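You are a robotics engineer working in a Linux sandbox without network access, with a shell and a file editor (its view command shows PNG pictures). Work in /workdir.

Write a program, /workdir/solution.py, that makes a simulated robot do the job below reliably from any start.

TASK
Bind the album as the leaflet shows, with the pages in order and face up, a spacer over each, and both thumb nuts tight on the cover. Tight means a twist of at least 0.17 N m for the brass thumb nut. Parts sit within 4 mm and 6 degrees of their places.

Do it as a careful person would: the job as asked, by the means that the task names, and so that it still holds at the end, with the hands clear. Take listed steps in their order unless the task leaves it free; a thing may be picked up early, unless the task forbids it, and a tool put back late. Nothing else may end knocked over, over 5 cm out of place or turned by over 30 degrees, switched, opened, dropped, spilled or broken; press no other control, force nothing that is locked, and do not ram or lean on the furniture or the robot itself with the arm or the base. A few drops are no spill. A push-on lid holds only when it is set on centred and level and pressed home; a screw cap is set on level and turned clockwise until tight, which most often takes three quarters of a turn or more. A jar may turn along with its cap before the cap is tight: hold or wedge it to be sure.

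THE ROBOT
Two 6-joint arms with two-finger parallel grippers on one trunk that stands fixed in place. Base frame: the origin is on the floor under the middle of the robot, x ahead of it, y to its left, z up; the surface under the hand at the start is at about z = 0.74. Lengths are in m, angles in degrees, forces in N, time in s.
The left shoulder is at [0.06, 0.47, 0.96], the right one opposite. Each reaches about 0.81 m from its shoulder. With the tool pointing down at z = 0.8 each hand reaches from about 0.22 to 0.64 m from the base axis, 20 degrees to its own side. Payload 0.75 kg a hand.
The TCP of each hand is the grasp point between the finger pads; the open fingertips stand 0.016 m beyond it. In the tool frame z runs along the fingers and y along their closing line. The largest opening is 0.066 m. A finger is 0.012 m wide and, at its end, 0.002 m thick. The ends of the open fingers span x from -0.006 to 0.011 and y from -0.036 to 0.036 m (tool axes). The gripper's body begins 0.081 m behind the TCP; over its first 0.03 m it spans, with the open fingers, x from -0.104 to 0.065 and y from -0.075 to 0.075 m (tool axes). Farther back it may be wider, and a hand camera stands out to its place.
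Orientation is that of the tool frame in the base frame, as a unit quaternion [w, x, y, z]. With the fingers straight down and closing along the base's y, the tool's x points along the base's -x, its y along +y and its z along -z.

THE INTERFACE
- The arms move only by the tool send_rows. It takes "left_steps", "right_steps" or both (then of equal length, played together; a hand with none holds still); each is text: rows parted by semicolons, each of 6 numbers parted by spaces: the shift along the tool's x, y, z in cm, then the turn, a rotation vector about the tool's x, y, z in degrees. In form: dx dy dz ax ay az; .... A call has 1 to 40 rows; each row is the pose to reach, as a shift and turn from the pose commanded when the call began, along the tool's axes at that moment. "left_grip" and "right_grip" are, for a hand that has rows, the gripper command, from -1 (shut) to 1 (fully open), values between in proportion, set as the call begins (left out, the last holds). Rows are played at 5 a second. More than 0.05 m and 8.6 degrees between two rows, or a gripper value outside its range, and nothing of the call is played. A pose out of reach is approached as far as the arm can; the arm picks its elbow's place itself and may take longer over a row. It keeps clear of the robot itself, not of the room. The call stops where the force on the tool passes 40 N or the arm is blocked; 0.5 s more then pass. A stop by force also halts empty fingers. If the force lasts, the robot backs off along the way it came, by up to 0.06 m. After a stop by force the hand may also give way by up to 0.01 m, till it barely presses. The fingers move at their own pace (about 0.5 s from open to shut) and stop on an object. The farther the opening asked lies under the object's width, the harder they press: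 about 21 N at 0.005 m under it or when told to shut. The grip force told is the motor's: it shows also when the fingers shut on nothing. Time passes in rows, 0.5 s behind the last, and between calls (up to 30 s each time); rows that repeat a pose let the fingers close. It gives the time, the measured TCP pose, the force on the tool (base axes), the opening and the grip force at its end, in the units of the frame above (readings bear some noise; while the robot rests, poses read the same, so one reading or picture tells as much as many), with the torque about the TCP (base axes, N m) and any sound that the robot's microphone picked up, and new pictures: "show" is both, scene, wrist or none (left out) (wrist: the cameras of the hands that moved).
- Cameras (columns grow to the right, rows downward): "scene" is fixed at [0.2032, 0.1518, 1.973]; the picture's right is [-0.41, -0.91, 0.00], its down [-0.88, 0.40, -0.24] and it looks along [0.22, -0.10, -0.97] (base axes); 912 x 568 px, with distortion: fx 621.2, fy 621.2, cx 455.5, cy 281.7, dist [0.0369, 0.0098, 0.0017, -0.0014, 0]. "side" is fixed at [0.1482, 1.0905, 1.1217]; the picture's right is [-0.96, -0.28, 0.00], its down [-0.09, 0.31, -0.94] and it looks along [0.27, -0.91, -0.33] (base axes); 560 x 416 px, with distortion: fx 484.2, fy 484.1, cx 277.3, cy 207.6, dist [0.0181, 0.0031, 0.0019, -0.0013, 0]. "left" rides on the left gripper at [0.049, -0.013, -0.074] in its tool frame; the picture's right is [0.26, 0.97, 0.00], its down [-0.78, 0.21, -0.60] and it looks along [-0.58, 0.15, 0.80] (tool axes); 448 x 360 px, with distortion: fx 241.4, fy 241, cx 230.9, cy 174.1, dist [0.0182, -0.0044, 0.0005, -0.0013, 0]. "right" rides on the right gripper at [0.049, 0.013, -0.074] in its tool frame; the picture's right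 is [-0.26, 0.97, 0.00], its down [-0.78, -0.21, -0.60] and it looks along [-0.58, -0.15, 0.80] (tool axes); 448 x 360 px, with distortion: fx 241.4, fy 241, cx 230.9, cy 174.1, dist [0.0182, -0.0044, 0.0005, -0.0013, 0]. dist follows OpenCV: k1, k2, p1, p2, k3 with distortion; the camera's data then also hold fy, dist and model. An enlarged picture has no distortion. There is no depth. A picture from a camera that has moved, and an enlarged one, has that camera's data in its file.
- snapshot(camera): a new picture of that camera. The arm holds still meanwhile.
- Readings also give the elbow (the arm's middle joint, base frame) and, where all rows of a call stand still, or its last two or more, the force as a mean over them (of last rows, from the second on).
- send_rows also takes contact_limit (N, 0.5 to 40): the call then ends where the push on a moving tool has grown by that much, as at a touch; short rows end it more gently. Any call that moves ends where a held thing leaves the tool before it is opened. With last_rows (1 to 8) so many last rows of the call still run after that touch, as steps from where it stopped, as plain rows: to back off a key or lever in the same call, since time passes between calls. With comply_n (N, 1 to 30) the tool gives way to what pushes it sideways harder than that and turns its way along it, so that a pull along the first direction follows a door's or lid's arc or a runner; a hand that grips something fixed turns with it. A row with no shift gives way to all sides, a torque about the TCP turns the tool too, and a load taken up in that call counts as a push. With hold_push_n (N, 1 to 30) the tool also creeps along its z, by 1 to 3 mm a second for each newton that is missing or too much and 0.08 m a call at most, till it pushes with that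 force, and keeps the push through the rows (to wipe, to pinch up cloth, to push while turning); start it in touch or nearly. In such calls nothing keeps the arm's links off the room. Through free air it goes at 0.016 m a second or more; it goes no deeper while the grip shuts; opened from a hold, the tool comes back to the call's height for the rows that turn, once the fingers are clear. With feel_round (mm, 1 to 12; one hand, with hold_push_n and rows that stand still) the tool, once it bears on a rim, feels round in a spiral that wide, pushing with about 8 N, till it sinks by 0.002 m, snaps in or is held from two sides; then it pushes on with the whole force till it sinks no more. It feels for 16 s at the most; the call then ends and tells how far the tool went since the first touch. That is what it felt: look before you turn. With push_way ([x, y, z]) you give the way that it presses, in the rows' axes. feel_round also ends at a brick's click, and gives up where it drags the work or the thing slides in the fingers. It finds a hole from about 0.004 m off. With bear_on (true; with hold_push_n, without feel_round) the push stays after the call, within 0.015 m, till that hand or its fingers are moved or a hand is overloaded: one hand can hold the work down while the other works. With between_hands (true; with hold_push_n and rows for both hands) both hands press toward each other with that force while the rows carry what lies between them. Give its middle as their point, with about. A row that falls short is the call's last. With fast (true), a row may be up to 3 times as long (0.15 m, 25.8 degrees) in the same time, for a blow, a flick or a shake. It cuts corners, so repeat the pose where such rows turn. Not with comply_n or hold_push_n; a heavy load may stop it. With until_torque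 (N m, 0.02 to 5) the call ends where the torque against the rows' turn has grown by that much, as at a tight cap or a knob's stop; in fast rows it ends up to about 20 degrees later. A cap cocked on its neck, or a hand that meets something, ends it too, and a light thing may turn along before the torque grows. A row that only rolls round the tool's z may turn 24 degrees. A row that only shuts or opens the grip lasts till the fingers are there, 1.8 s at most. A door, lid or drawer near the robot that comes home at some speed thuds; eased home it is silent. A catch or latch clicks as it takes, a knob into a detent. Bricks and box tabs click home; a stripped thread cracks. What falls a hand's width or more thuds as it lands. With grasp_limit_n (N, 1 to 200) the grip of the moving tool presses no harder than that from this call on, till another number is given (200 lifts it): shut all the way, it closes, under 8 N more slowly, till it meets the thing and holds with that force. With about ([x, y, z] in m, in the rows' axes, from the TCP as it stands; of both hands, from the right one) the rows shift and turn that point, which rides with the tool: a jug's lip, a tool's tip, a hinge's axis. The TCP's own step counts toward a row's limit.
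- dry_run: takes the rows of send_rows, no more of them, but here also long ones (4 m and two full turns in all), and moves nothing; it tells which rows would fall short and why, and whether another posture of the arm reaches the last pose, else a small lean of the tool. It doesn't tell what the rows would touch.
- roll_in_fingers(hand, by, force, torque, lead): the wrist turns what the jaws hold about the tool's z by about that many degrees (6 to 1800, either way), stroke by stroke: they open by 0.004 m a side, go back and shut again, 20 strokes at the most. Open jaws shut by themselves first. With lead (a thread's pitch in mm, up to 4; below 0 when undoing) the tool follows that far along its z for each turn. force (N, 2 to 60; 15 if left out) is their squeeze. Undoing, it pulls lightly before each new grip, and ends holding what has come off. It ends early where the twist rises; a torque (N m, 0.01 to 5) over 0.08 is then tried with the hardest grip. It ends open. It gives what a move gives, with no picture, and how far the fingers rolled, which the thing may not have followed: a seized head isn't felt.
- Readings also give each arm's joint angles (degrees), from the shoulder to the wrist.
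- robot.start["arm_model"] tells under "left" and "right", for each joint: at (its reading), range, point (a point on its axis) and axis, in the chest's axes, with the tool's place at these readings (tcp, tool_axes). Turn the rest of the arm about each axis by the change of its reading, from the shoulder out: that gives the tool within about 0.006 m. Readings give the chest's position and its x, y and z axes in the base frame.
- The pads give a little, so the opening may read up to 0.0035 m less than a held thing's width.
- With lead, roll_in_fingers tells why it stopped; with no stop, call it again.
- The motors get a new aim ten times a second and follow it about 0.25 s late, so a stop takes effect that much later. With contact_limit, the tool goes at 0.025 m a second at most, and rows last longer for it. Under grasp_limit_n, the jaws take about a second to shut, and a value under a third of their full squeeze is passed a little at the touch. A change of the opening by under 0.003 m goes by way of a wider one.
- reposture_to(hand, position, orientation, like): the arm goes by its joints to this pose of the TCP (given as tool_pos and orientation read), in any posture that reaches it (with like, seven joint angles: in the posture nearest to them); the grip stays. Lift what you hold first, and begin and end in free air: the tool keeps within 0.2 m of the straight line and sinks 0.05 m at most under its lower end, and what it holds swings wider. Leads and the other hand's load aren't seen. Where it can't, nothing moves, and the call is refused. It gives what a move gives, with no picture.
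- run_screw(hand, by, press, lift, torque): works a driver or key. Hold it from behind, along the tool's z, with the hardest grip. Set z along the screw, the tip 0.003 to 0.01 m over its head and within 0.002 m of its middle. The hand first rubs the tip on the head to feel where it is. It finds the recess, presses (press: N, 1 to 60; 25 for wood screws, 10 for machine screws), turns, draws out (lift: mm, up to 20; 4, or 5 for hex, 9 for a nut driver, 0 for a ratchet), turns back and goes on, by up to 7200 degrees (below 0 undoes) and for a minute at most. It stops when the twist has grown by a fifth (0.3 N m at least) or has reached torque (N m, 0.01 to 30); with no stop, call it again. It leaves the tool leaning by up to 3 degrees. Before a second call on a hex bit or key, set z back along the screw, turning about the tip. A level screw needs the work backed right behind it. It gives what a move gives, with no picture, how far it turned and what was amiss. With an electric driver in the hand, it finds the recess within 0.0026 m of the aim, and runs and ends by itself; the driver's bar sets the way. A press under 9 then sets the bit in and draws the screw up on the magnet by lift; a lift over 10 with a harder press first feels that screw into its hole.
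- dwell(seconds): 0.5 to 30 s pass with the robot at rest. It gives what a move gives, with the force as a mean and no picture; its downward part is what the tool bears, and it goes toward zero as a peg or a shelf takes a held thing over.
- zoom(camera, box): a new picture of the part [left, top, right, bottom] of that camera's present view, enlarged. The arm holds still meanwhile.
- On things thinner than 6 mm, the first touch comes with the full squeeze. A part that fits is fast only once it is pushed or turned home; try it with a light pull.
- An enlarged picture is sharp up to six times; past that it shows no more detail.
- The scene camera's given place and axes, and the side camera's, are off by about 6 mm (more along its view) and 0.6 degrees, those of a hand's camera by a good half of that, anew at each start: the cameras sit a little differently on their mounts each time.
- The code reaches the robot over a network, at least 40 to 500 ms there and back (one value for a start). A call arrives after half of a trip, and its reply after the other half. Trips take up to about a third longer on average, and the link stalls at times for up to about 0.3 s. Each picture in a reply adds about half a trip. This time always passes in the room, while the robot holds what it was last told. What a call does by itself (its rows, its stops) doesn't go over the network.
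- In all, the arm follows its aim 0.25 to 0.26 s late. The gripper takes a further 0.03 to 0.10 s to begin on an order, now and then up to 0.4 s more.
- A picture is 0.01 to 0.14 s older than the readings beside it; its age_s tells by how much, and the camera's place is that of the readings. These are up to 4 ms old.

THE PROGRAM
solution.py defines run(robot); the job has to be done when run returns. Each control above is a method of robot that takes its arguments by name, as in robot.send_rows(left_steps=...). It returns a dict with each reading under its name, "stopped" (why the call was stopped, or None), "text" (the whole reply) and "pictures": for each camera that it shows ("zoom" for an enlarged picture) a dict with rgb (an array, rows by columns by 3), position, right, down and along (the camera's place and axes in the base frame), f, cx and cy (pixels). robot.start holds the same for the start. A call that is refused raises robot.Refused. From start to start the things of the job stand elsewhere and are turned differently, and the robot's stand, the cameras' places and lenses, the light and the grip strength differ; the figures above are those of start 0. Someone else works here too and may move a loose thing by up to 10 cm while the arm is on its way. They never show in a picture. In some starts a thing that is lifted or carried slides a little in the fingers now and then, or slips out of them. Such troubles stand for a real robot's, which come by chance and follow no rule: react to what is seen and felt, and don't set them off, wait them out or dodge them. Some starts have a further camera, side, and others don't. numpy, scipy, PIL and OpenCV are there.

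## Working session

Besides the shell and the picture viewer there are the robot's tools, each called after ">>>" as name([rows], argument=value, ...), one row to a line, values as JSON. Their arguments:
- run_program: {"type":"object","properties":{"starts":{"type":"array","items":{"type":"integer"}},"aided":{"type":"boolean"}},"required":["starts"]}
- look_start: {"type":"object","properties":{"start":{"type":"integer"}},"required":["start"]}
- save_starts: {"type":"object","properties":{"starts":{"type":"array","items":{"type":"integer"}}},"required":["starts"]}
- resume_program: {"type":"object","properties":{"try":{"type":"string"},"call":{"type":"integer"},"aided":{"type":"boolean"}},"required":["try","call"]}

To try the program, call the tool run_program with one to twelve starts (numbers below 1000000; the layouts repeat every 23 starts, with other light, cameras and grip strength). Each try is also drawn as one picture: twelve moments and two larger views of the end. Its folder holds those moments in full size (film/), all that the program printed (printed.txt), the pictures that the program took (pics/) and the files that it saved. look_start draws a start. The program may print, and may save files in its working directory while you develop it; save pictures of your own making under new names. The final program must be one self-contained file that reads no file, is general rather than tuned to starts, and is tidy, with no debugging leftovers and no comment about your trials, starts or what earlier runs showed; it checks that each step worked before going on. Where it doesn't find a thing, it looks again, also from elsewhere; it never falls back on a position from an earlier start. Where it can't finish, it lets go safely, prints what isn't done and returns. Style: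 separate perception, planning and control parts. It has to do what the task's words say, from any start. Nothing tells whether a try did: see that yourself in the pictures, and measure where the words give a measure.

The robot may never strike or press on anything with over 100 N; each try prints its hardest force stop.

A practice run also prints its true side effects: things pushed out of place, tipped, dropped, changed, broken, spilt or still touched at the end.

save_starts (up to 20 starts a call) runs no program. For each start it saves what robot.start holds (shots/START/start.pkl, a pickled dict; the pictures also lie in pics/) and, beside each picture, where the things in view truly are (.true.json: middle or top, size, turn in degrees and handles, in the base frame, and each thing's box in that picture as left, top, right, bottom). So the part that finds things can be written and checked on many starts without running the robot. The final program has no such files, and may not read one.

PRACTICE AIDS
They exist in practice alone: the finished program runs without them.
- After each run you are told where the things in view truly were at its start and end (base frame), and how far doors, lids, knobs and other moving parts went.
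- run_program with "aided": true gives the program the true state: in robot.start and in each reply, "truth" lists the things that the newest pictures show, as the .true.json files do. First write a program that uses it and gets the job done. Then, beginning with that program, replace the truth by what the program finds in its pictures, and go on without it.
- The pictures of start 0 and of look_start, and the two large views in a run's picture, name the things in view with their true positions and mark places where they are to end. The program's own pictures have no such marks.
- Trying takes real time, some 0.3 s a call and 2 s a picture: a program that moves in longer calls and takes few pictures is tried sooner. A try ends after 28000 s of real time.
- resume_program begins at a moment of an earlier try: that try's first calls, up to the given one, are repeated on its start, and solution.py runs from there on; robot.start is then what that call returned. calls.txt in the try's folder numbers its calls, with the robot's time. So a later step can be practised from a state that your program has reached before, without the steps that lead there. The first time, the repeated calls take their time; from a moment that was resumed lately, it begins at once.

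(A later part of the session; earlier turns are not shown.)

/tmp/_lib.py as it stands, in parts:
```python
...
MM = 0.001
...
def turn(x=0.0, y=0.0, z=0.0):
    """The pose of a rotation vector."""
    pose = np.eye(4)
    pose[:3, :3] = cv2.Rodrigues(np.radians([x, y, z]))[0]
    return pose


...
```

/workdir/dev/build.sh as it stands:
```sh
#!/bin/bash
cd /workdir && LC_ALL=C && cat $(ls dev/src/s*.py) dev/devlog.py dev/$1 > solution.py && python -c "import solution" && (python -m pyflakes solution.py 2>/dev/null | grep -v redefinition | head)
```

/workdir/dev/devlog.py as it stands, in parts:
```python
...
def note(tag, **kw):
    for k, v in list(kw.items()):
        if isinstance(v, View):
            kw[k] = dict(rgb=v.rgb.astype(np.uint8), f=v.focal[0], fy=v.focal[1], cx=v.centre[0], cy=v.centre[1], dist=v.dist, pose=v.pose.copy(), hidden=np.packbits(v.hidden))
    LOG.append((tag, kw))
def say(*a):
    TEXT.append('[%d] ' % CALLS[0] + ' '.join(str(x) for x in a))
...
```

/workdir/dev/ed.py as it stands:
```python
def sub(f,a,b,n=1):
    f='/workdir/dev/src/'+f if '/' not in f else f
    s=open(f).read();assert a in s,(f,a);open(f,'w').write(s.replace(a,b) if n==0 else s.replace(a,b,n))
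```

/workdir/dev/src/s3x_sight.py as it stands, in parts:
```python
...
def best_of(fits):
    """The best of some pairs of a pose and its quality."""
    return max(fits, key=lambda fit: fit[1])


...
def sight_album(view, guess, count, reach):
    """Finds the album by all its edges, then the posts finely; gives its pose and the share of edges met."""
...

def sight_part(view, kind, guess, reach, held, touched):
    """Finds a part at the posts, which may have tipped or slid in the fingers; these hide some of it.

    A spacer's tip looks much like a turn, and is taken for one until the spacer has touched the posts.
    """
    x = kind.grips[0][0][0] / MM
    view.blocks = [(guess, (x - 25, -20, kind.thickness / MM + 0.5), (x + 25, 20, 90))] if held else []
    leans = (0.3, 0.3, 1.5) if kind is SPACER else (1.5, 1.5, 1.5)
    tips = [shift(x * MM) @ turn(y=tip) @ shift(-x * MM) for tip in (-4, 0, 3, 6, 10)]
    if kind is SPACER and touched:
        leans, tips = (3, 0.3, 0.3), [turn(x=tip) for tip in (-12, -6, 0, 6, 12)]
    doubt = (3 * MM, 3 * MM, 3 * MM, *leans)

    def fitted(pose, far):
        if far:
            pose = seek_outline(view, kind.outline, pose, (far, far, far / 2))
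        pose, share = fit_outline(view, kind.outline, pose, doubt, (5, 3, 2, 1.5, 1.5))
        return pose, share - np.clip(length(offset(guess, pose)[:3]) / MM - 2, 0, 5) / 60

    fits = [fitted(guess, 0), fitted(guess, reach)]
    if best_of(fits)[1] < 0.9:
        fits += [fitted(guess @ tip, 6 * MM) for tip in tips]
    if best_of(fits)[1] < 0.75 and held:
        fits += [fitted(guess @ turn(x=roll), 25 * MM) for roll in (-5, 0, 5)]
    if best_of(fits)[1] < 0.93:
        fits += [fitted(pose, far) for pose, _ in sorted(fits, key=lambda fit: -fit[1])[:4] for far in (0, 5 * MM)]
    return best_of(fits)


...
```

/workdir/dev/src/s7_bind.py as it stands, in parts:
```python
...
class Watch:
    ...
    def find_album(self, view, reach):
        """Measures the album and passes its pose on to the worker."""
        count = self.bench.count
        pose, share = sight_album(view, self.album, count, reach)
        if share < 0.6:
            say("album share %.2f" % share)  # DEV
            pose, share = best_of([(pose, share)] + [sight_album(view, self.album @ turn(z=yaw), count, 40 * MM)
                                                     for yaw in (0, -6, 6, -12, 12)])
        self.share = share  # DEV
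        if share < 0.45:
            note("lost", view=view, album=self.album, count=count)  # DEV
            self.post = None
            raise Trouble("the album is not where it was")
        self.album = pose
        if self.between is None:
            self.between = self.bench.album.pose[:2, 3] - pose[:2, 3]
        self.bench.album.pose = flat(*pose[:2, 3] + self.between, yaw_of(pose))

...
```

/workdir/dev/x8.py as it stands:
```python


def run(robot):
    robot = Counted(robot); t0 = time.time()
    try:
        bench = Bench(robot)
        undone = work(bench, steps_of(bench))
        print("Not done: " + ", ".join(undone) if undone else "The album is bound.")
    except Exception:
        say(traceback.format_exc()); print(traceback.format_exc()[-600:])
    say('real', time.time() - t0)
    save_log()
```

```bash
cd /workdir/dev; cat > /tmp/e7.py <<'EOF'
import sys; sys.path.insert(0,'/workdir/dev')
from ed import sub
sub('s7_bind.py','''        count = self.bench.count
        pose, share = sight_album(view, self.album, count, reach)
        if share < 0.6:
            say("album share %.2f" % share)  # DEV
            pose, share = best_of([(pose, share)] + [sight_album(view, self.album @ turn(z=yaw), count, 40 * MM)
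                                                     for yaw in (0, -6, 6, -12, 12)])
''','''        pose, share = track_album(view, self.album, self.bench.count, reach)
''')
sub('s7_bind.py','''note("lost", view=view, album=self.album, count=count)''','''note("lost", view=view, album=self.album, count=self.bench.count)''')
sub('s3x_sight.py','''def sight_part(''','''def track_album(view, guess, count, reach):
    """Finds the album near a guess and, if that fits poorly, farther off and turned."""
    pose, share = sight_album(view, guess, count, reach)
    for enough, far, yaws in ((0.8, 10 * MM, (0, -3, 3)), (0.6, 40 * MM, (0, -6, 6, -12, 12))):
        if share < enough:
            other = best_of(sight_album(view, guess @ turn(z=yaw), count, far) for yaw in yaws)
            if other[1] > share + 0.06:
                pose, share = other
    return pose, share


def sight_part(''')
EOF
python /tmp/e7.py; cd /workdir; dev/build.sh x8.py
```

```text
(no output)
```

>>> run_program(starts=[123,124,125,126,127,128,129,130,131,132,133,134], aided=true)

```text
start 123: the program ran to its end; ended at 1891 s after 748 calls; force stops 0; side effects: none; picture: runs/048_start123/film.png
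truly, at the start (base frame, m): album back middle [0.421, 0.175, 0.777], turned -97.0 degrees; orange album page middle [0.309, 0.381, 0.745], turned -86.0 degrees; album spacer middle [0.559, 0.174, 0.744], turned -19.0 degrees; green album page middle [0.309, -0.047, 0.745], turned -105.0 degrees; album spacer middle [0.505, -0.326, 0.744], turned -90.0 degrees; purple album page middle [0.613, 0.621, 0.745], turned 8.0 degrees; album spacer middle [0.477, -0.04, 0.744], turned -73.0 degrees; yellow album page middle [0.286, 0.586, 0.745], turned -90.0 degrees; album spacer middle [0.483, -0.135, 0.744], turned 65.0 degrees; pink album page middle [0.514, 0.42, 0.745], turned -173.0 degrees; album spacer middle [0.542, -0.225, 0.744], turned -123.0 degrees; album cover middle [0.309, -0.251, 0.747], turned -79.0 degrees; brass thumb nut middle [0.245, 0.124, 0.746], turned 166.0 degrees; brass thumb nut middle [0.422, 0.044, 0.746], turned -15.0 degrees; album leaflet middle [0.74, 0.1, 0.873], turned -83.0 degrees
truly, at the end (base frame, m): album back middle [0.372, -0.254, 0.777], turned -87.0 degrees; orange album page middle [0.373, -0.26, 0.75], turned -87.0 degrees; album spacer middle [0.37, -0.191, 0.795], turned 93.0 degrees; green album page middle [0.372, -0.26, 0.761], turned -88.0 degrees; album spacer middle [0.369, -0.192, 0.762], turned 92.0 degrees; purple album page middle [0.373, -0.26, 0.772], turned -87.0 degrees; album spacer middle [0.369, -0.192, 0.784], turned 93.0 degrees; yellow album page middle [0.372, -0.26, 0.783], turned -88.0 degrees; album spacer middle [0.37, -0.192, 0.751], turned -87.0 degrees; pink album page middle [0.372, -0.26, 0.794], turned -88.0 degrees; album spacer middle [0.369, -0.192, 0.773], turned 93.0 degrees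; album cover middle [0.372, -0.253, 0.807], turned -88.0 degrees; brass thumb nut middle [0.337, -0.193, 0.811], turned 58.0 degrees; brass thumb nut middle [0.401, -0.19, 0.811], turned -120.0 degrees
While threading the purple page: the left arm was stopped in row 10 (left hand): the held thing left the tool; the commanded pose is now the measured one
While threading the spacer: the left arm was stopped in row 3 (left hand): the held thing left the tool; the commanded pose is now the measured one
The album is bound.

start 124: the program ran to its end; ended at 1799 s after 715 calls; force stops 0; side effects: none; picture: runs/048_start124/film.png
truly, at the start (base frame, m): album back middle [0.535, 0.029, 0.777], turned 7.0 degrees; orange album page middle [0.399, 0.228, 0.745], turned -89.0 degrees; album spacer middle [0.683, -0.123, 0.744], turned 139.0 degrees; green album page middle [0.406, -0.178, 0.745], turned -179.0 degrees; album spacer middle [0.631, -0.476, 0.744], turned 133.0 degrees; purple album page middle [0.602, 0.459, 0.745], turned -134.0 degrees; album spacer middle [0.685, -0.205, 0.744], turned -92.0 degrees; yellow album page middle [0.417, 0.422, 0.745], turned -102.0 degrees; album spacer middle [0.604, -0.273, 0.744], turned -111.0 degrees; pink album page middle [0.609, 0.244, 0.745], turned -115.0 degrees; album spacer middle [0.743, -0.384, 0.744], turned -110.0 degrees; album cover middle [0.403, -0.358, 0.747], turned -91.0 degrees; brass thumb nut middle [0.359, -0.049, 0.746], turned 4.0 degrees; brass thumb nut middle [0.38, 0.018, 0.746], turned 130.0 degrees
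truly, at the end (base frame, m): album back middle [0.414, -0.272, 0.777], turned -83.0 degrees; orange album page middle [0.415, -0.278, 0.75], turned -83.0 degrees; album spacer middle [0.405, -0.21, 0.795], turned -83.0 degrees; green album page middle [0.414, -0.278, 0.761], turned -83.0 degrees; album spacer middle [0.406, -0.21, 0.751], turned 97.0 degrees; purple album page middle [0.414, -0.278, 0.772], turned -83.0 degrees; album spacer middle [0.405, -0.21, 0.773], turned 97.0 degrees; yellow album page middle [0.415, -0.278, 0.783], turned -83.0 degrees; album spacer middle [0.406, -0.21, 0.762], turned 96.0 degrees; pink album page middle [0.413, -0.278, 0.794], turned -84.0 degrees; album spacer middle [0.406, -0.21, 0.784], turned 96.0 degrees; album cover middle [0.413, -0.271, 0.807], turned -83.0 degrees; brass thumb nut middle [0.374, -0.214, 0.811], turned -20.0 degrees; brass thumb nut middle [0.437, -0.206, 0.811], turned -23.0 degrees
The album is bound.

start 125: the program ran to its end; ended at 1544 s after 662 calls; force stops 0; side effects: none; picture: runs/048_start125/film.png
truly, at the start (base frame, m): album back middle [0.566, 0.019, 0.777], turned 3.0 degrees; orange album page middle [0.384, 0.191, 0.745], turned -81.0 degrees; album spacer middle [0.632, -0.159, 0.744], turned 178.0 degrees; green album page middle [0.346, -0.172, 0.745], turned -97.0 degrees; album spacer middle [0.536, -0.32, 0.744], turned -92.0 degrees; purple album page middle [0.582, 0.501, 0.745], turned -48.0 degrees; album spacer middle [0.405, 0.033, 0.744], turned 146.0 degrees; yellow album page middle [0.363, 0.453, 0.745], turned -77.0 degrees; album spacer middle [0.559, -0.441, 0.744], turned -92.0 degrees; pink album page middle [0.567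, 0.201, 0.745], turned 15.0 degrees; album spacer middle [0.565, -0.137, 0.744], turned 165.0 degrees; album cover middle [0.341, -0.374, 0.747], turned -92.0 degrees; brass thumb nut middle [0.499, -0.121, 0.746], turned -175.0 degrees; brass thumb nut middle [0.336, -0.056, 0.746], turned -177.0 degrees
truly, at the end (base frame, m): album back middle [0.48, -0.301, 0.777], turned -77.0 degrees; orange album page middle [0.482, -0.307, 0.75], turned -77.0 degrees; album spacer middle [0.465, -0.24, 0.795], turned -77.0 degrees; green album page middle [0.481, -0.307, 0.761], turned -77.0 degrees; album spacer middle [0.466, -0.24, 0.773], turned 103.0 degrees; purple album page middle [0.481, -0.308, 0.772], turned -77.0 degrees; album spacer middle [0.465, -0.241, 0.751], turned 103.0 degrees; yellow album page middle [0.481, -0.308, 0.783], turned -77.0 degrees; album spacer middle [0.466, -0.241, 0.784], turned 103.0 degrees; pink album page middle [0.482, -0.307, 0.794], turned -77.0 degrees; album spacer middle [0.466, -0.24, 0.762], turned -77.0 degrees; album cover middle [0.48, -0.301, 0.807], turned -77.0 degrees; brass thumb nut middle [0.497, -0.233, 0.811], turned 143.0 degrees; brass thumb nut middle [0.435, -0.248, 0.811], turned 120.0 degrees
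While threading the spacer: the right arm was stopped in row 12 (right hand): the held thing left the tool; the commanded pose is now the measured one
The album is bound.

start 126: the program ran to its end; ended at 1898 s after 722 calls; force stops 0; side effects: none; picture: runs/048_start126/film.png
truly, at the start (base frame, m): album back middle [0.526, 0.157, 0.777], turned 140.0 degrees; orange album page middle [0.369, 0.358, 0.745], turned -83.0 degrees; album spacer middle [0.492, -0.012, 0.744], turned -12.0 degrees; green album page middle [0.344, -0.07, 0.745], turned -87.0 degrees; album spacer middle [0.626, -0.28, 0.744], turned 91.0 degrees; purple album page middle [0.562, 0.593, 0.745], turned 133.0 degrees; album spacer middle [0.555, -0.1, 0.744], turned 94.0 degrees; yellow album page middle [0.347, 0.62, 0.745], turned 77.0 degrees; album spacer middle [0.59, -0.168, 0.744], turned -74.0 degrees; pink album page middle [0.588, 0.368, 0.745], turned 143.0 degrees; album spacer middle [0.499, -0.254, 0.744], turned -99.0 degrees; album cover middle [0.365, -0.298, 0.747], turned 96.0 degrees; brass thumb nut middle [0.304, 0.231, 0.746], turned 35.0 degrees; brass thumb nut middle [0.39, 0.112, 0.746], turned 104.0 degrees
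truly, at the end (base frame, m): album back middle [0.343, -0.232, 0.777], turned -87.0 degrees; orange album page middle [0.345, -0.239, 0.75], turned -86.0 degrees; album spacer middle [0.34, -0.17, 0.773], turned 93.0 degrees; green album page middle [0.343, -0.238, 0.761], turned -87.0 degrees; album spacer middle [0.339, -0.17, 0.762], turned -87.0 degrees; purple album page middle [0.344, -0.239, 0.772], turned -87.0 degrees; album spacer middle [0.339, -0.17, 0.795], turned -87.0 degrees; yellow album page middle [0.344, -0.239, 0.783], turned -87.0 degrees; album spacer middle [0.339, -0.17, 0.784], turned 93.0 degrees; pink album page middle [0.344, -0.238, 0.794], turned -87.0 degrees; album spacer middle [0.339, -0.17, 0.751], turned 94.0 degrees; album cover middle [0.343, -0.232, 0.807], turned -87.0 degrees; brass thumb nut middle [0.372, -0.169, 0.811], turned -62.0 degrees; brass thumb nut middle [0.308, -0.172, 0.811], turned 22.0 degrees
While setting out the back: the right arm was stopped in row 12 (right hand): the held thing left the tool; the commanded pose is now the measured one
The album is bound.

start 127: the program ran to its end; ended at 1544 s after 687 calls; force stops 0; side effects: none; picture: runs/048_start127/film.png
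truly, at the start (base frame, m): album back middle [0.492, -0.018, 0.777], turned -91.0 degrees; orange album page middle [0.36, 0.201, 0.745], turned -2.0 degrees; album spacer middle [0.349, 0.041, 0.744], turned -97.0 degrees; green album page middle [0.369, -0.262, 0.745], turned -105.0 degrees; album spacer middle [0.612, -0.262, 0.744], turned -108.0 degrees; purple album page middle [0.613, 0.383, 0.745], turned -133.0 degrees; album spacer middle [0.618, -0.407, 0.744], turned -118.0 degrees; yellow album page middle [0.375, 0.384, 0.745], turned -90.0 degrees; album spacer middle [0.519, -0.19, 0.744], turned 93.0 degrees; pink album page middle [0.535, 0.173, 0.745], turned -96.0 degrees; album spacer middle [0.513, -0.544, 0.744], turned 174.0 degrees; album cover middle [0.37, -0.541, 0.747], turned -107.0 degrees; brass thumb nut middle [0.39, -0.045, 0.746], turned -147.0 degrees; brass thumb nut middle [0.311, 0.096, 0.746], turned -170.0 degrees
truly, at the end (base frame, m): album back middle [0.393, -0.275, 0.777], turned -54.0 degrees; orange album page middle [0.398, -0.28, 0.75], turned -54.0 degrees; album spacer middle [0.357, -0.225, 0.795], turned 126.0 degrees; green album page middle [0.398, -0.281, 0.761], turned -54.0 degrees; album spacer middle [0.357, -0.225, 0.784], turned 126.0 degrees; purple album page middle [0.397, -0.28, 0.772], turned -54.0 degrees; album spacer middle [0.357, -0.225, 0.773], turned 126.0 degrees; yellow album page middle [0.396, -0.281, 0.783], turned -55.0 degrees; album spacer middle [0.357, -0.225, 0.762], turned -54.0 degrees; pink album page middle [0.397, -0.28, 0.794], turned -54.0 degrees; album spacer middle [0.357, -0.224, 0.751], turned -54.0 degrees; album cover middle [0.393, -0.275, 0.807], turned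 -54.0 degrees; brass thumb nut middle [0.331, -0.243, 0.811], turned 151.0 degrees; brass thumb nut middle [0.383, -0.206, 0.811], turned 170.0 degrees
While threading the orange page: the fingers missed the orange page
While fastening a nut: the nut is not in the hand as it should be
The album is bound.

start 128: the program ran to its end; ended at 1995 s after 777 calls; force stops 0; side effects: none; picture: runs/048_start128/film.png
truly, at the start (base frame, m): album back middle [0.426, 0.175, 0.777], turned -78.0 degrees; orange album page middle [0.299, 0.373, 0.745], turned -83.0 degrees; album spacer middle [0.58, -0.107, 0.744], turned -105.0 degrees; green album page middle [0.321, -0.018, 0.745], turned -89.0 degrees; album spacer middle [0.546, -0.046, 0.744], turned -93.0 degrees; purple album page middle [0.48, 0.599, 0.745], turned 90.0 degrees; album spacer middle [0.231, 0.012, 0.744], turned 178.0 degrees; yellow album page middle [0.297, 0.59, 0.745], turned -92.0 degrees; album spacer middle [0.586, 0.093, 0.744], turned -93.0 degrees; pink album page middle [0.475, 0.379, 0.745], turned 20.0 degrees; album spacer middle [0.462, -0.249, 0.744], turned 10.0 degrees; album cover middle [0.3, -0.341, 0.747], turned -79.0 degrees; brass thumb nut middle [0.578, 0.208, 0.746], turned -54.0 degrees; brass thumb nut middle [0.262, 0.135, 0.746], turned 60.0 degrees
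truly, at the end (base frame, m): album back middle [0.444, -0.249, 0.777], turned -80.0 degrees; orange album page middle [0.445, -0.255, 0.75], turned -80.0 degrees; album spacer middle [0.434, -0.188, 0.762], turned 100.0 degrees; green album page middle [0.445, -0.255, 0.761], turned -80.0 degrees; album spacer middle [0.433, -0.188, 0.773], turned 100.0 degrees; purple album page middle [0.445, -0.255, 0.772], turned -80.0 degrees; album spacer middle [0.433, -0.187, 0.795], turned 99.0 degrees; yellow album page middle [0.445, -0.254, 0.783], turned -80.0 degrees; album spacer middle [0.433, -0.188, 0.784], turned 100.0 degrees; pink album page middle [0.444, -0.255, 0.794], turned -81.0 degrees; album spacer middle [0.433, -0.188, 0.751], turned 100.0 degrees; album cover middle [0.444, -0.248, 0.807], turned -80.0 degrees; brass thumb nut middle [0.465, -0.182, 0.811], turned -114.0 degrees; brass thumb nut middle [0.402, -0.193, 0.811], turned 13.0 degrees
While threading the spacer: the spacer is not where it was
While threading the spacer: the spacer is not where it was
The album is bound.

start 129: the program ran to its end; ended at 1456 s after 585 calls; force stops 0; side effects: none; picture: runs/048_start129/film.png
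truly, at the start (base frame, m): album back middle [0.48, -0.039, 0.777], turned 89.0 degrees; orange album page middle [0.361, 0.153, 0.745], turned -104.0 degrees; album spacer middle [0.483, -0.199, 0.744], turned 177.0 degrees; green album page middle [0.39, -0.266, 0.745], turned -84.0 degrees; album spacer middle [0.629, -0.064, 0.744], turned -21.0 degrees; purple album page middle [0.679, 0.396, 0.745], turned 115.0 degrees; album spacer middle [0.632, -0.193, 0.744], turned 114.0 degrees; yellow album page middle [0.398, 0.365, 0.745], turned -79.0 degrees; album spacer middle [0.543, -0.354, 0.744], turned -123.0 degrees; pink album page middle [0.522, 0.171, 0.745], turned 85.0 degrees; album spacer middle [0.667, -0.446, 0.744], turned 80.0 degrees; album cover middle [0.387, -0.485, 0.747], turned -9.0 degrees; brass thumb nut middle [0.312, 0.015, 0.746], turned 165.0 degrees; brass thumb nut middle [0.309, -0.032, 0.746], turned -1.0 degrees
truly, at the end (base frame, m): album back middle [0.378, -0.257, 0.777], turned -92.0 degrees; orange album page middle [0.378, -0.263, 0.75], turned -92.0 degrees; album spacer middle [0.381, -0.194, 0.751], turned 88.0 degrees; green album page middle [0.378, -0.264, 0.761], turned -92.0 degrees; album spacer middle [0.38, -0.194, 0.795], turned 88.0 degrees; purple album page middle [0.377, -0.263, 0.772], turned -93.0 degrees; album spacer middle [0.38, -0.195, 0.784], turned -93.0 degrees; yellow album page middle [0.377, -0.263, 0.783], turned -92.0 degrees; album spacer middle [0.38, -0.195, 0.762], turned 88.0 degrees; pink album page middle [0.378, -0.263, 0.794], turned -92.0 degrees; album spacer middle [0.38, -0.194, 0.773], turned -93.0 degrees; album cover middle [0.379, -0.256, 0.807], turned -92.0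 degrees; brass thumb nut middle [0.412, -0.196, 0.811], turned 91.0 degrees; brass thumb nut middle [0.348, -0.194, 0.811], turned -88.0 degrees
The album is bound.

start 130: the program ran to its end; ended at 1814 s after 692 calls; force stops 0; side effects: none; picture: runs/048_start130/film.png
truly, at the start (base frame, m): album back middle [0.49, 0.082, 0.777], turned -85.0 degrees; orange album page middle [0.429, 0.304, 0.745], turned 87.0 degrees; album spacer middle [0.625, 0.069, 0.744], turned 160.0 degrees; green album page middle [0.356, -0.095, 0.745], turned 164.0 degrees; album spacer middle [0.518, -0.127, 0.744], turned -61.0 degrees; purple album page middle [0.59, 0.532, 0.745], turned -102.0 degrees; album spacer middle [0.632, -0.141, 0.744], turned 32.0 degrees; yellow album page middle [0.363, 0.503, 0.745], turned -84.0 degrees; album spacer middle [0.564, -0.359, 0.744], turned -89.0 degrees; pink album page middle [0.599, 0.328, 0.745], turned -176.0 degrees; album spacer middle [0.552, -0.292, 0.744], turned -76.0 degrees; album cover middle [0.366, -0.32, 0.747], turned -77.0 degrees; brass thumb nut middle [0.595, -0.027, 0.746], turned -153.0 degrees; brass thumb nut middle [0.619, 0.191, 0.746], turned -113.0 degrees
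truly, at the end (base frame, m): album back middle [0.512, -0.279, 0.777], turned -56.0 degrees; orange album page middle [0.516, -0.285, 0.75], turned -56.0 degrees; album spacer middle [0.476, -0.227, 0.795], turned -55.0 degrees; green album page middle [0.516, -0.285, 0.761], turned -56.0 degrees; album spacer middle [0.476, -0.228, 0.773], turned 124.0 degrees; purple album page middle [0.515, -0.285, 0.772], turned -56.0 degrees; album spacer middle [0.476, -0.228, 0.784], turned -56.0 degrees; yellow album page middle [0.515, -0.284, 0.783], turned -56.0 degrees; album spacer middle [0.477, -0.228, 0.751], turned 124.0 degrees; pink album page middle [0.516, -0.284, 0.794], turned -55.0 degrees; album spacer middle [0.477, -0.228, 0.762], turned 124.0 degrees; album cover middle [0.511, -0.279, 0.807], turned -55.0 degrees; brass thumb nut middle [0.45, -0.246, 0.811], turned -166.0 degrees; brass thumb nut middle [0.503, -0.21, 0.811], turned -126.0 degrees
The album is bound.

start 131: the program ran to its end; ended at 1119 s after 405 calls; force stops 0; side effects: none; picture: runs/048_start131/film.png
truly, at the start (base frame, m): album back middle [0.492, 0.068, 0.777], turned -177.0 degrees; orange album page middle [0.349, 0.315, 0.745], turned -94.0 degrees; album spacer middle [0.47, 0.173, 0.744], turned 108.0 degrees; green album page middle [0.353, -0.094, 0.745], turned -92.0 degrees; album spacer middle [0.353, 0.072, 0.744], turned -13.0 degrees; purple album page middle [0.496, 0.459, 0.745], turned 94.0 degrees; album spacer middle [0.64, -0.09, 0.744], turned -116.0 degrees; yellow album page middle [0.304, 0.521, 0.745], turned -88.0 degrees; album spacer middle [0.576, -0.195, 0.744], turned 139.0 degrees; pink album page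 middle [0.52, 0.286, 0.745], turned -167.0 degrees; album spacer middle [0.502, -0.325, 0.744], turned -109.0 degrees; album cover middle [0.308, -0.289, 0.747], turned -90.0 degrees; brass thumb nut middle [0.367, 0.189, 0.746], turned 4.0 degrees; brass thumb nut middle [0.272, 0.061, 0.746], turned -3.0 degrees
truly, at the end (base frame, m): album back middle [0.432, -0.292, 0.777], turned -91.0 degrees; orange album page middle [0.432, -0.298, 0.75], turned -92.0 degrees; album spacer middle [0.433, -0.23, 0.795], turned -92.0 degrees; green album page middle [0.433, -0.298, 0.761], turned -91.0 degrees; album spacer middle [0.433, -0.229, 0.773], turned 89.0 degrees; purple album page middle [0.432, -0.298, 0.772], turned -91.0 degrees; album spacer middle [0.433, -0.229, 0.784], turned 88.0 degrees; yellow album page middle [0.431, -0.298, 0.783], turned -92.0 degrees; album spacer middle [0.434, -0.23, 0.762], turned -91.0 degrees; pink album page middle [0.431, -0.298, 0.793], turned -92.0 degrees; album spacer middle [0.434, -0.229, 0.751], turned -91.0 degrees; album cover middle [0.308, -0.289, 0.747], turned -90.0 degrees; brass thumb nut middle [0.367, 0.189, 0.746], turned 4.0 degrees; brass thumb nut middle [0.272, 0.061, 0.746], turned -3.0 degrees
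While threading the cover: no cover can be reached
While threading the cover: no cover can be reached
While threading the cover: no cover can be reached
While threading the cover: no cover can be reached
While threading the cover: no cover can be reached
While threading the cover: no cover can be reached
Not done: threading the cover, fastening a nut, fastening a nut, checking a nut, checking a nut, checking a nut, checking a nut

start 132: the program ran to its end; ended at 1677 s after 658 calls; force stops 0; side effects: none; picture: runs/048_start132/film.png
truly, at the start (base frame, m): album back middle [0.558, 0.073, 0.777], turned -106.0 degrees; orange album page middle [0.304, 0.219, 0.745], turned -87.0 degrees; album spacer middle [0.6, -0.328, 0.744], turned 104.0 degrees; green album page middle [0.308, -0.149, 0.745], turned -90.0 degrees; album spacer middle [0.626, -0.087, 0.744], turned 41.0 degrees; purple album page middle [0.554, 0.469, 0.745], turned 148.0 degrees; album spacer middle [0.439, -0.103, 0.744], turned 104.0 degrees; yellow album page middle [0.291, 0.47, 0.745], turned -94.0 degrees; album spacer middle [0.42, 0.13, 0.744], turned -27.0 degrees; pink album page middle [0.551, 0.275, 0.745], turned -3.0 degrees; album spacer middle [0.552, -0.191, 0.744], turned 78.0 degrees; album cover middle [0.338, -0.34, 0.747], turned -100.0 degrees; brass thumb nut middle [0.278, 0.044, 0.746], turned 136.0 degrees; brass thumb nut middle [0.409, 0.288, 0.746], turned -89.0 degrees; album leaflet middle [0.789, 0.119, 0.873], turned -90.0 degrees
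truly, at the end (base frame, m): album back middle [0.314, -0.204, 0.777], turned -90.0 degrees; orange album page middle [0.314, -0.21, 0.75], turned -90.0 degrees; album spacer middle [0.313, -0.141, 0.762], turned -90.0 degrees; green album page middle [0.314, -0.211, 0.761], turned -90.0 degrees; album spacer middle [0.313, -0.141, 0.784], turned -90.0 degrees; purple album page middle [0.313, -0.21, 0.772], turned -90.0 degrees; album spacer middle [0.314, -0.141, 0.751], turned -90.0 degrees; yellow album page middle [0.313, -0.21, 0.783], turned -90.0 degrees; album spacer middle [0.314, -0.141, 0.795], turned 89.0 degrees; pink album page middle [0.313, -0.21, 0.794], turned -90.0 degrees; album spacer middle [0.313, -0.141, 0.773], turned -90.0 degrees; album cover middle [0.313, -0.203, 0.807], turned -90.0 degrees; brass thumb nut middle [0.282, -0.142, 0.811], turned -13.0 degrees; brass thumb nut middle [0.346, -0.142, 0.811], turned 178.0 degrees
While threading the spacer: the right arm was stopped in row 3 (right hand): the held thing left the tool; the commanded pose is now the measured one
The album is bound.

start 133: the program ran to its end; ended at 843 s after 370 calls; force stops 0; side effects: none; picture: runs/048_start133/film.png
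truly, at the start (base frame, m): album back middle [0.459, -0.017, 0.777], turned -91.0 degrees; orange album page middle [0.376, 0.169, 0.745], turned -96.0 degrees; album spacer middle [0.534, -0.151, 0.744], turned -91.0 degrees; green album page middle [0.348, -0.235, 0.745], turned -95.0 degrees; album spacer middle [0.6, -0.493, 0.744], turned -100.0 degrees; purple album page middle [0.672, 0.403, 0.745], turned -22.0 degrees; album spacer middle [0.727, -0.244, 0.744], turned -179.0 degrees; yellow album page middle [0.351, 0.369, 0.745], turned 76.0 degrees; album spacer middle [0.547, -0.39, 0.744], turned -80.0 degrees; pink album page middle [0.526, 0.215, 0.745], turned -102.0 degrees; album spacer middle [0.583, -0.292, 0.744], turned 60.0 degrees; album cover middle [0.358, -0.457, 0.747], turned 102.0 degrees; brass thumb nut middle [0.299, -0.071, 0.746], turned 11.0 degrees; brass thumb nut middle [0.49, -0.225, 0.746], turned -144.0 degrees
truly, at the end (base frame, m): album back middle [0.385, -0.243, 0.777], turned -90.0 degrees; orange album page middle [0.386, -0.25, 0.75], turned -90.0 degrees; album spacer middle [0.385, -0.182, 0.784], turned 90.0 degrees; green album page middle [0.385, -0.25, 0.761], turned -90.0 degrees; album spacer middle [0.385, -0.182, 0.762], turned 90.0 degrees; purple album page middle [0.385, -0.25, 0.772], turned -90.0 degrees; album spacer middle [0.79, -0.243, 0.744], turned 116.0 degrees; yellow album page middle [0.384, -0.25, 0.783], turned -90.0 degrees; album spacer middle [0.384, -0.181, 0.751], turned 90.0 degrees; pink album page middle [0.384, -0.25, 0.793], turned -90.0 degrees; album spacer middle [0.384, -0.182, 0.773], turned -90.0 degrees; album cover middle [0.358, -0.457, 0.747], turned 102.0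 degrees; brass thumb nut middle [0.299, -0.071, 0.746], turned 11.0 degrees; brass thumb nut middle [0.49, -0.225, 0.746], turned -144.0 degrees
While threading the spacer: the fingers missed the spacer
While threading the spacer: no spacer can be reached
While threading the spacer: no spacer can be reached
While threading the spacer: no spacer can be reached
While threading the spacer: no spacer can be reached
While threading the spacer: no spacer can be reached
Not done: threading the spacer, threading the cover, fastening a nut, fastening a nut, checking a nut, checking a nut, checking a nut, checking a nut

start 134: the program ran to its end; ended at 1941 s after 689 calls; force stops 0; side effects: none; picture: runs/048_start134/film.png
truly, at the start (base frame, m): album back middle [0.512, 0.068, 0.777], turned 79.0 degrees; orange album page middle [0.296, 0.256, 0.745], turned -86.0 degrees; album spacer middle [0.503, -0.076, 0.744], turned -96.0 degrees; green album page middle [0.309, -0.167, 0.745], turned -89.0 degrees; album spacer middle [0.461, -0.14, 0.744], turned -102.0 degrees; purple album page middle [0.559, 0.51, 0.745], turned -102.0 degrees; album spacer middle [0.591, -0.385, 0.744], turned 110.0 degrees; yellow album page middle [0.306, 0.554, 0.745], turned 74.0 degrees; album spacer middle [0.486, -0.26, 0.744], turned -93.0 degrees; pink album page middle [0.508, 0.284, 0.745], turned -94.0 degrees; album spacer middle [0.472, -0.322, 0.744], turned -90.0 degrees; album cover middle [0.325, -0.357, 0.747], turned -76.0 degrees; brass thumb nut middle [0.385, 0.025, 0.746], turned -127.0 degrees; brass thumb nut middle [0.414, -0.045, 0.746], turned 177.0 degrees
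truly, at the end (base frame, m): album back middle [0.475, -0.284, 0.777], turned -75.0 degrees; orange album page middle [0.477, -0.29, 0.75], turned -75.0 degrees; album spacer middle [0.459, -0.224, 0.762], turned 105.0 degrees; green album page middle [0.477, -0.29, 0.761], turned -75.0 degrees; album spacer middle [0.46, -0.224, 0.751], turned 105.0 degrees; purple album page middle [0.477, -0.29, 0.772], turned -75.0 degrees; album spacer middle [0.46, -0.224, 0.795], turned -75.0 degrees; yellow album page middle [0.476, -0.291, 0.783], turned -76.0 degrees; album spacer middle [0.46, -0.224, 0.784], turned -76.0 degrees; pink album page middle [0.477, -0.291, 0.794], turned -76.0 degrees; album spacer middle [0.46, -0.225, 0.773], turned 105.0 degrees; album cover middle [0.475, -0.284, 0.807], turned -75.0 degrees; brass thumb nut middle [0.491, -0.216, 0.811], turned 173.0 degrees; brass thumb nut middle [0.429, -0.232, 0.811], turned 132.0 degrees
While threading the purple page: the purple page is not in the hand as it should be
The album is bound.
```

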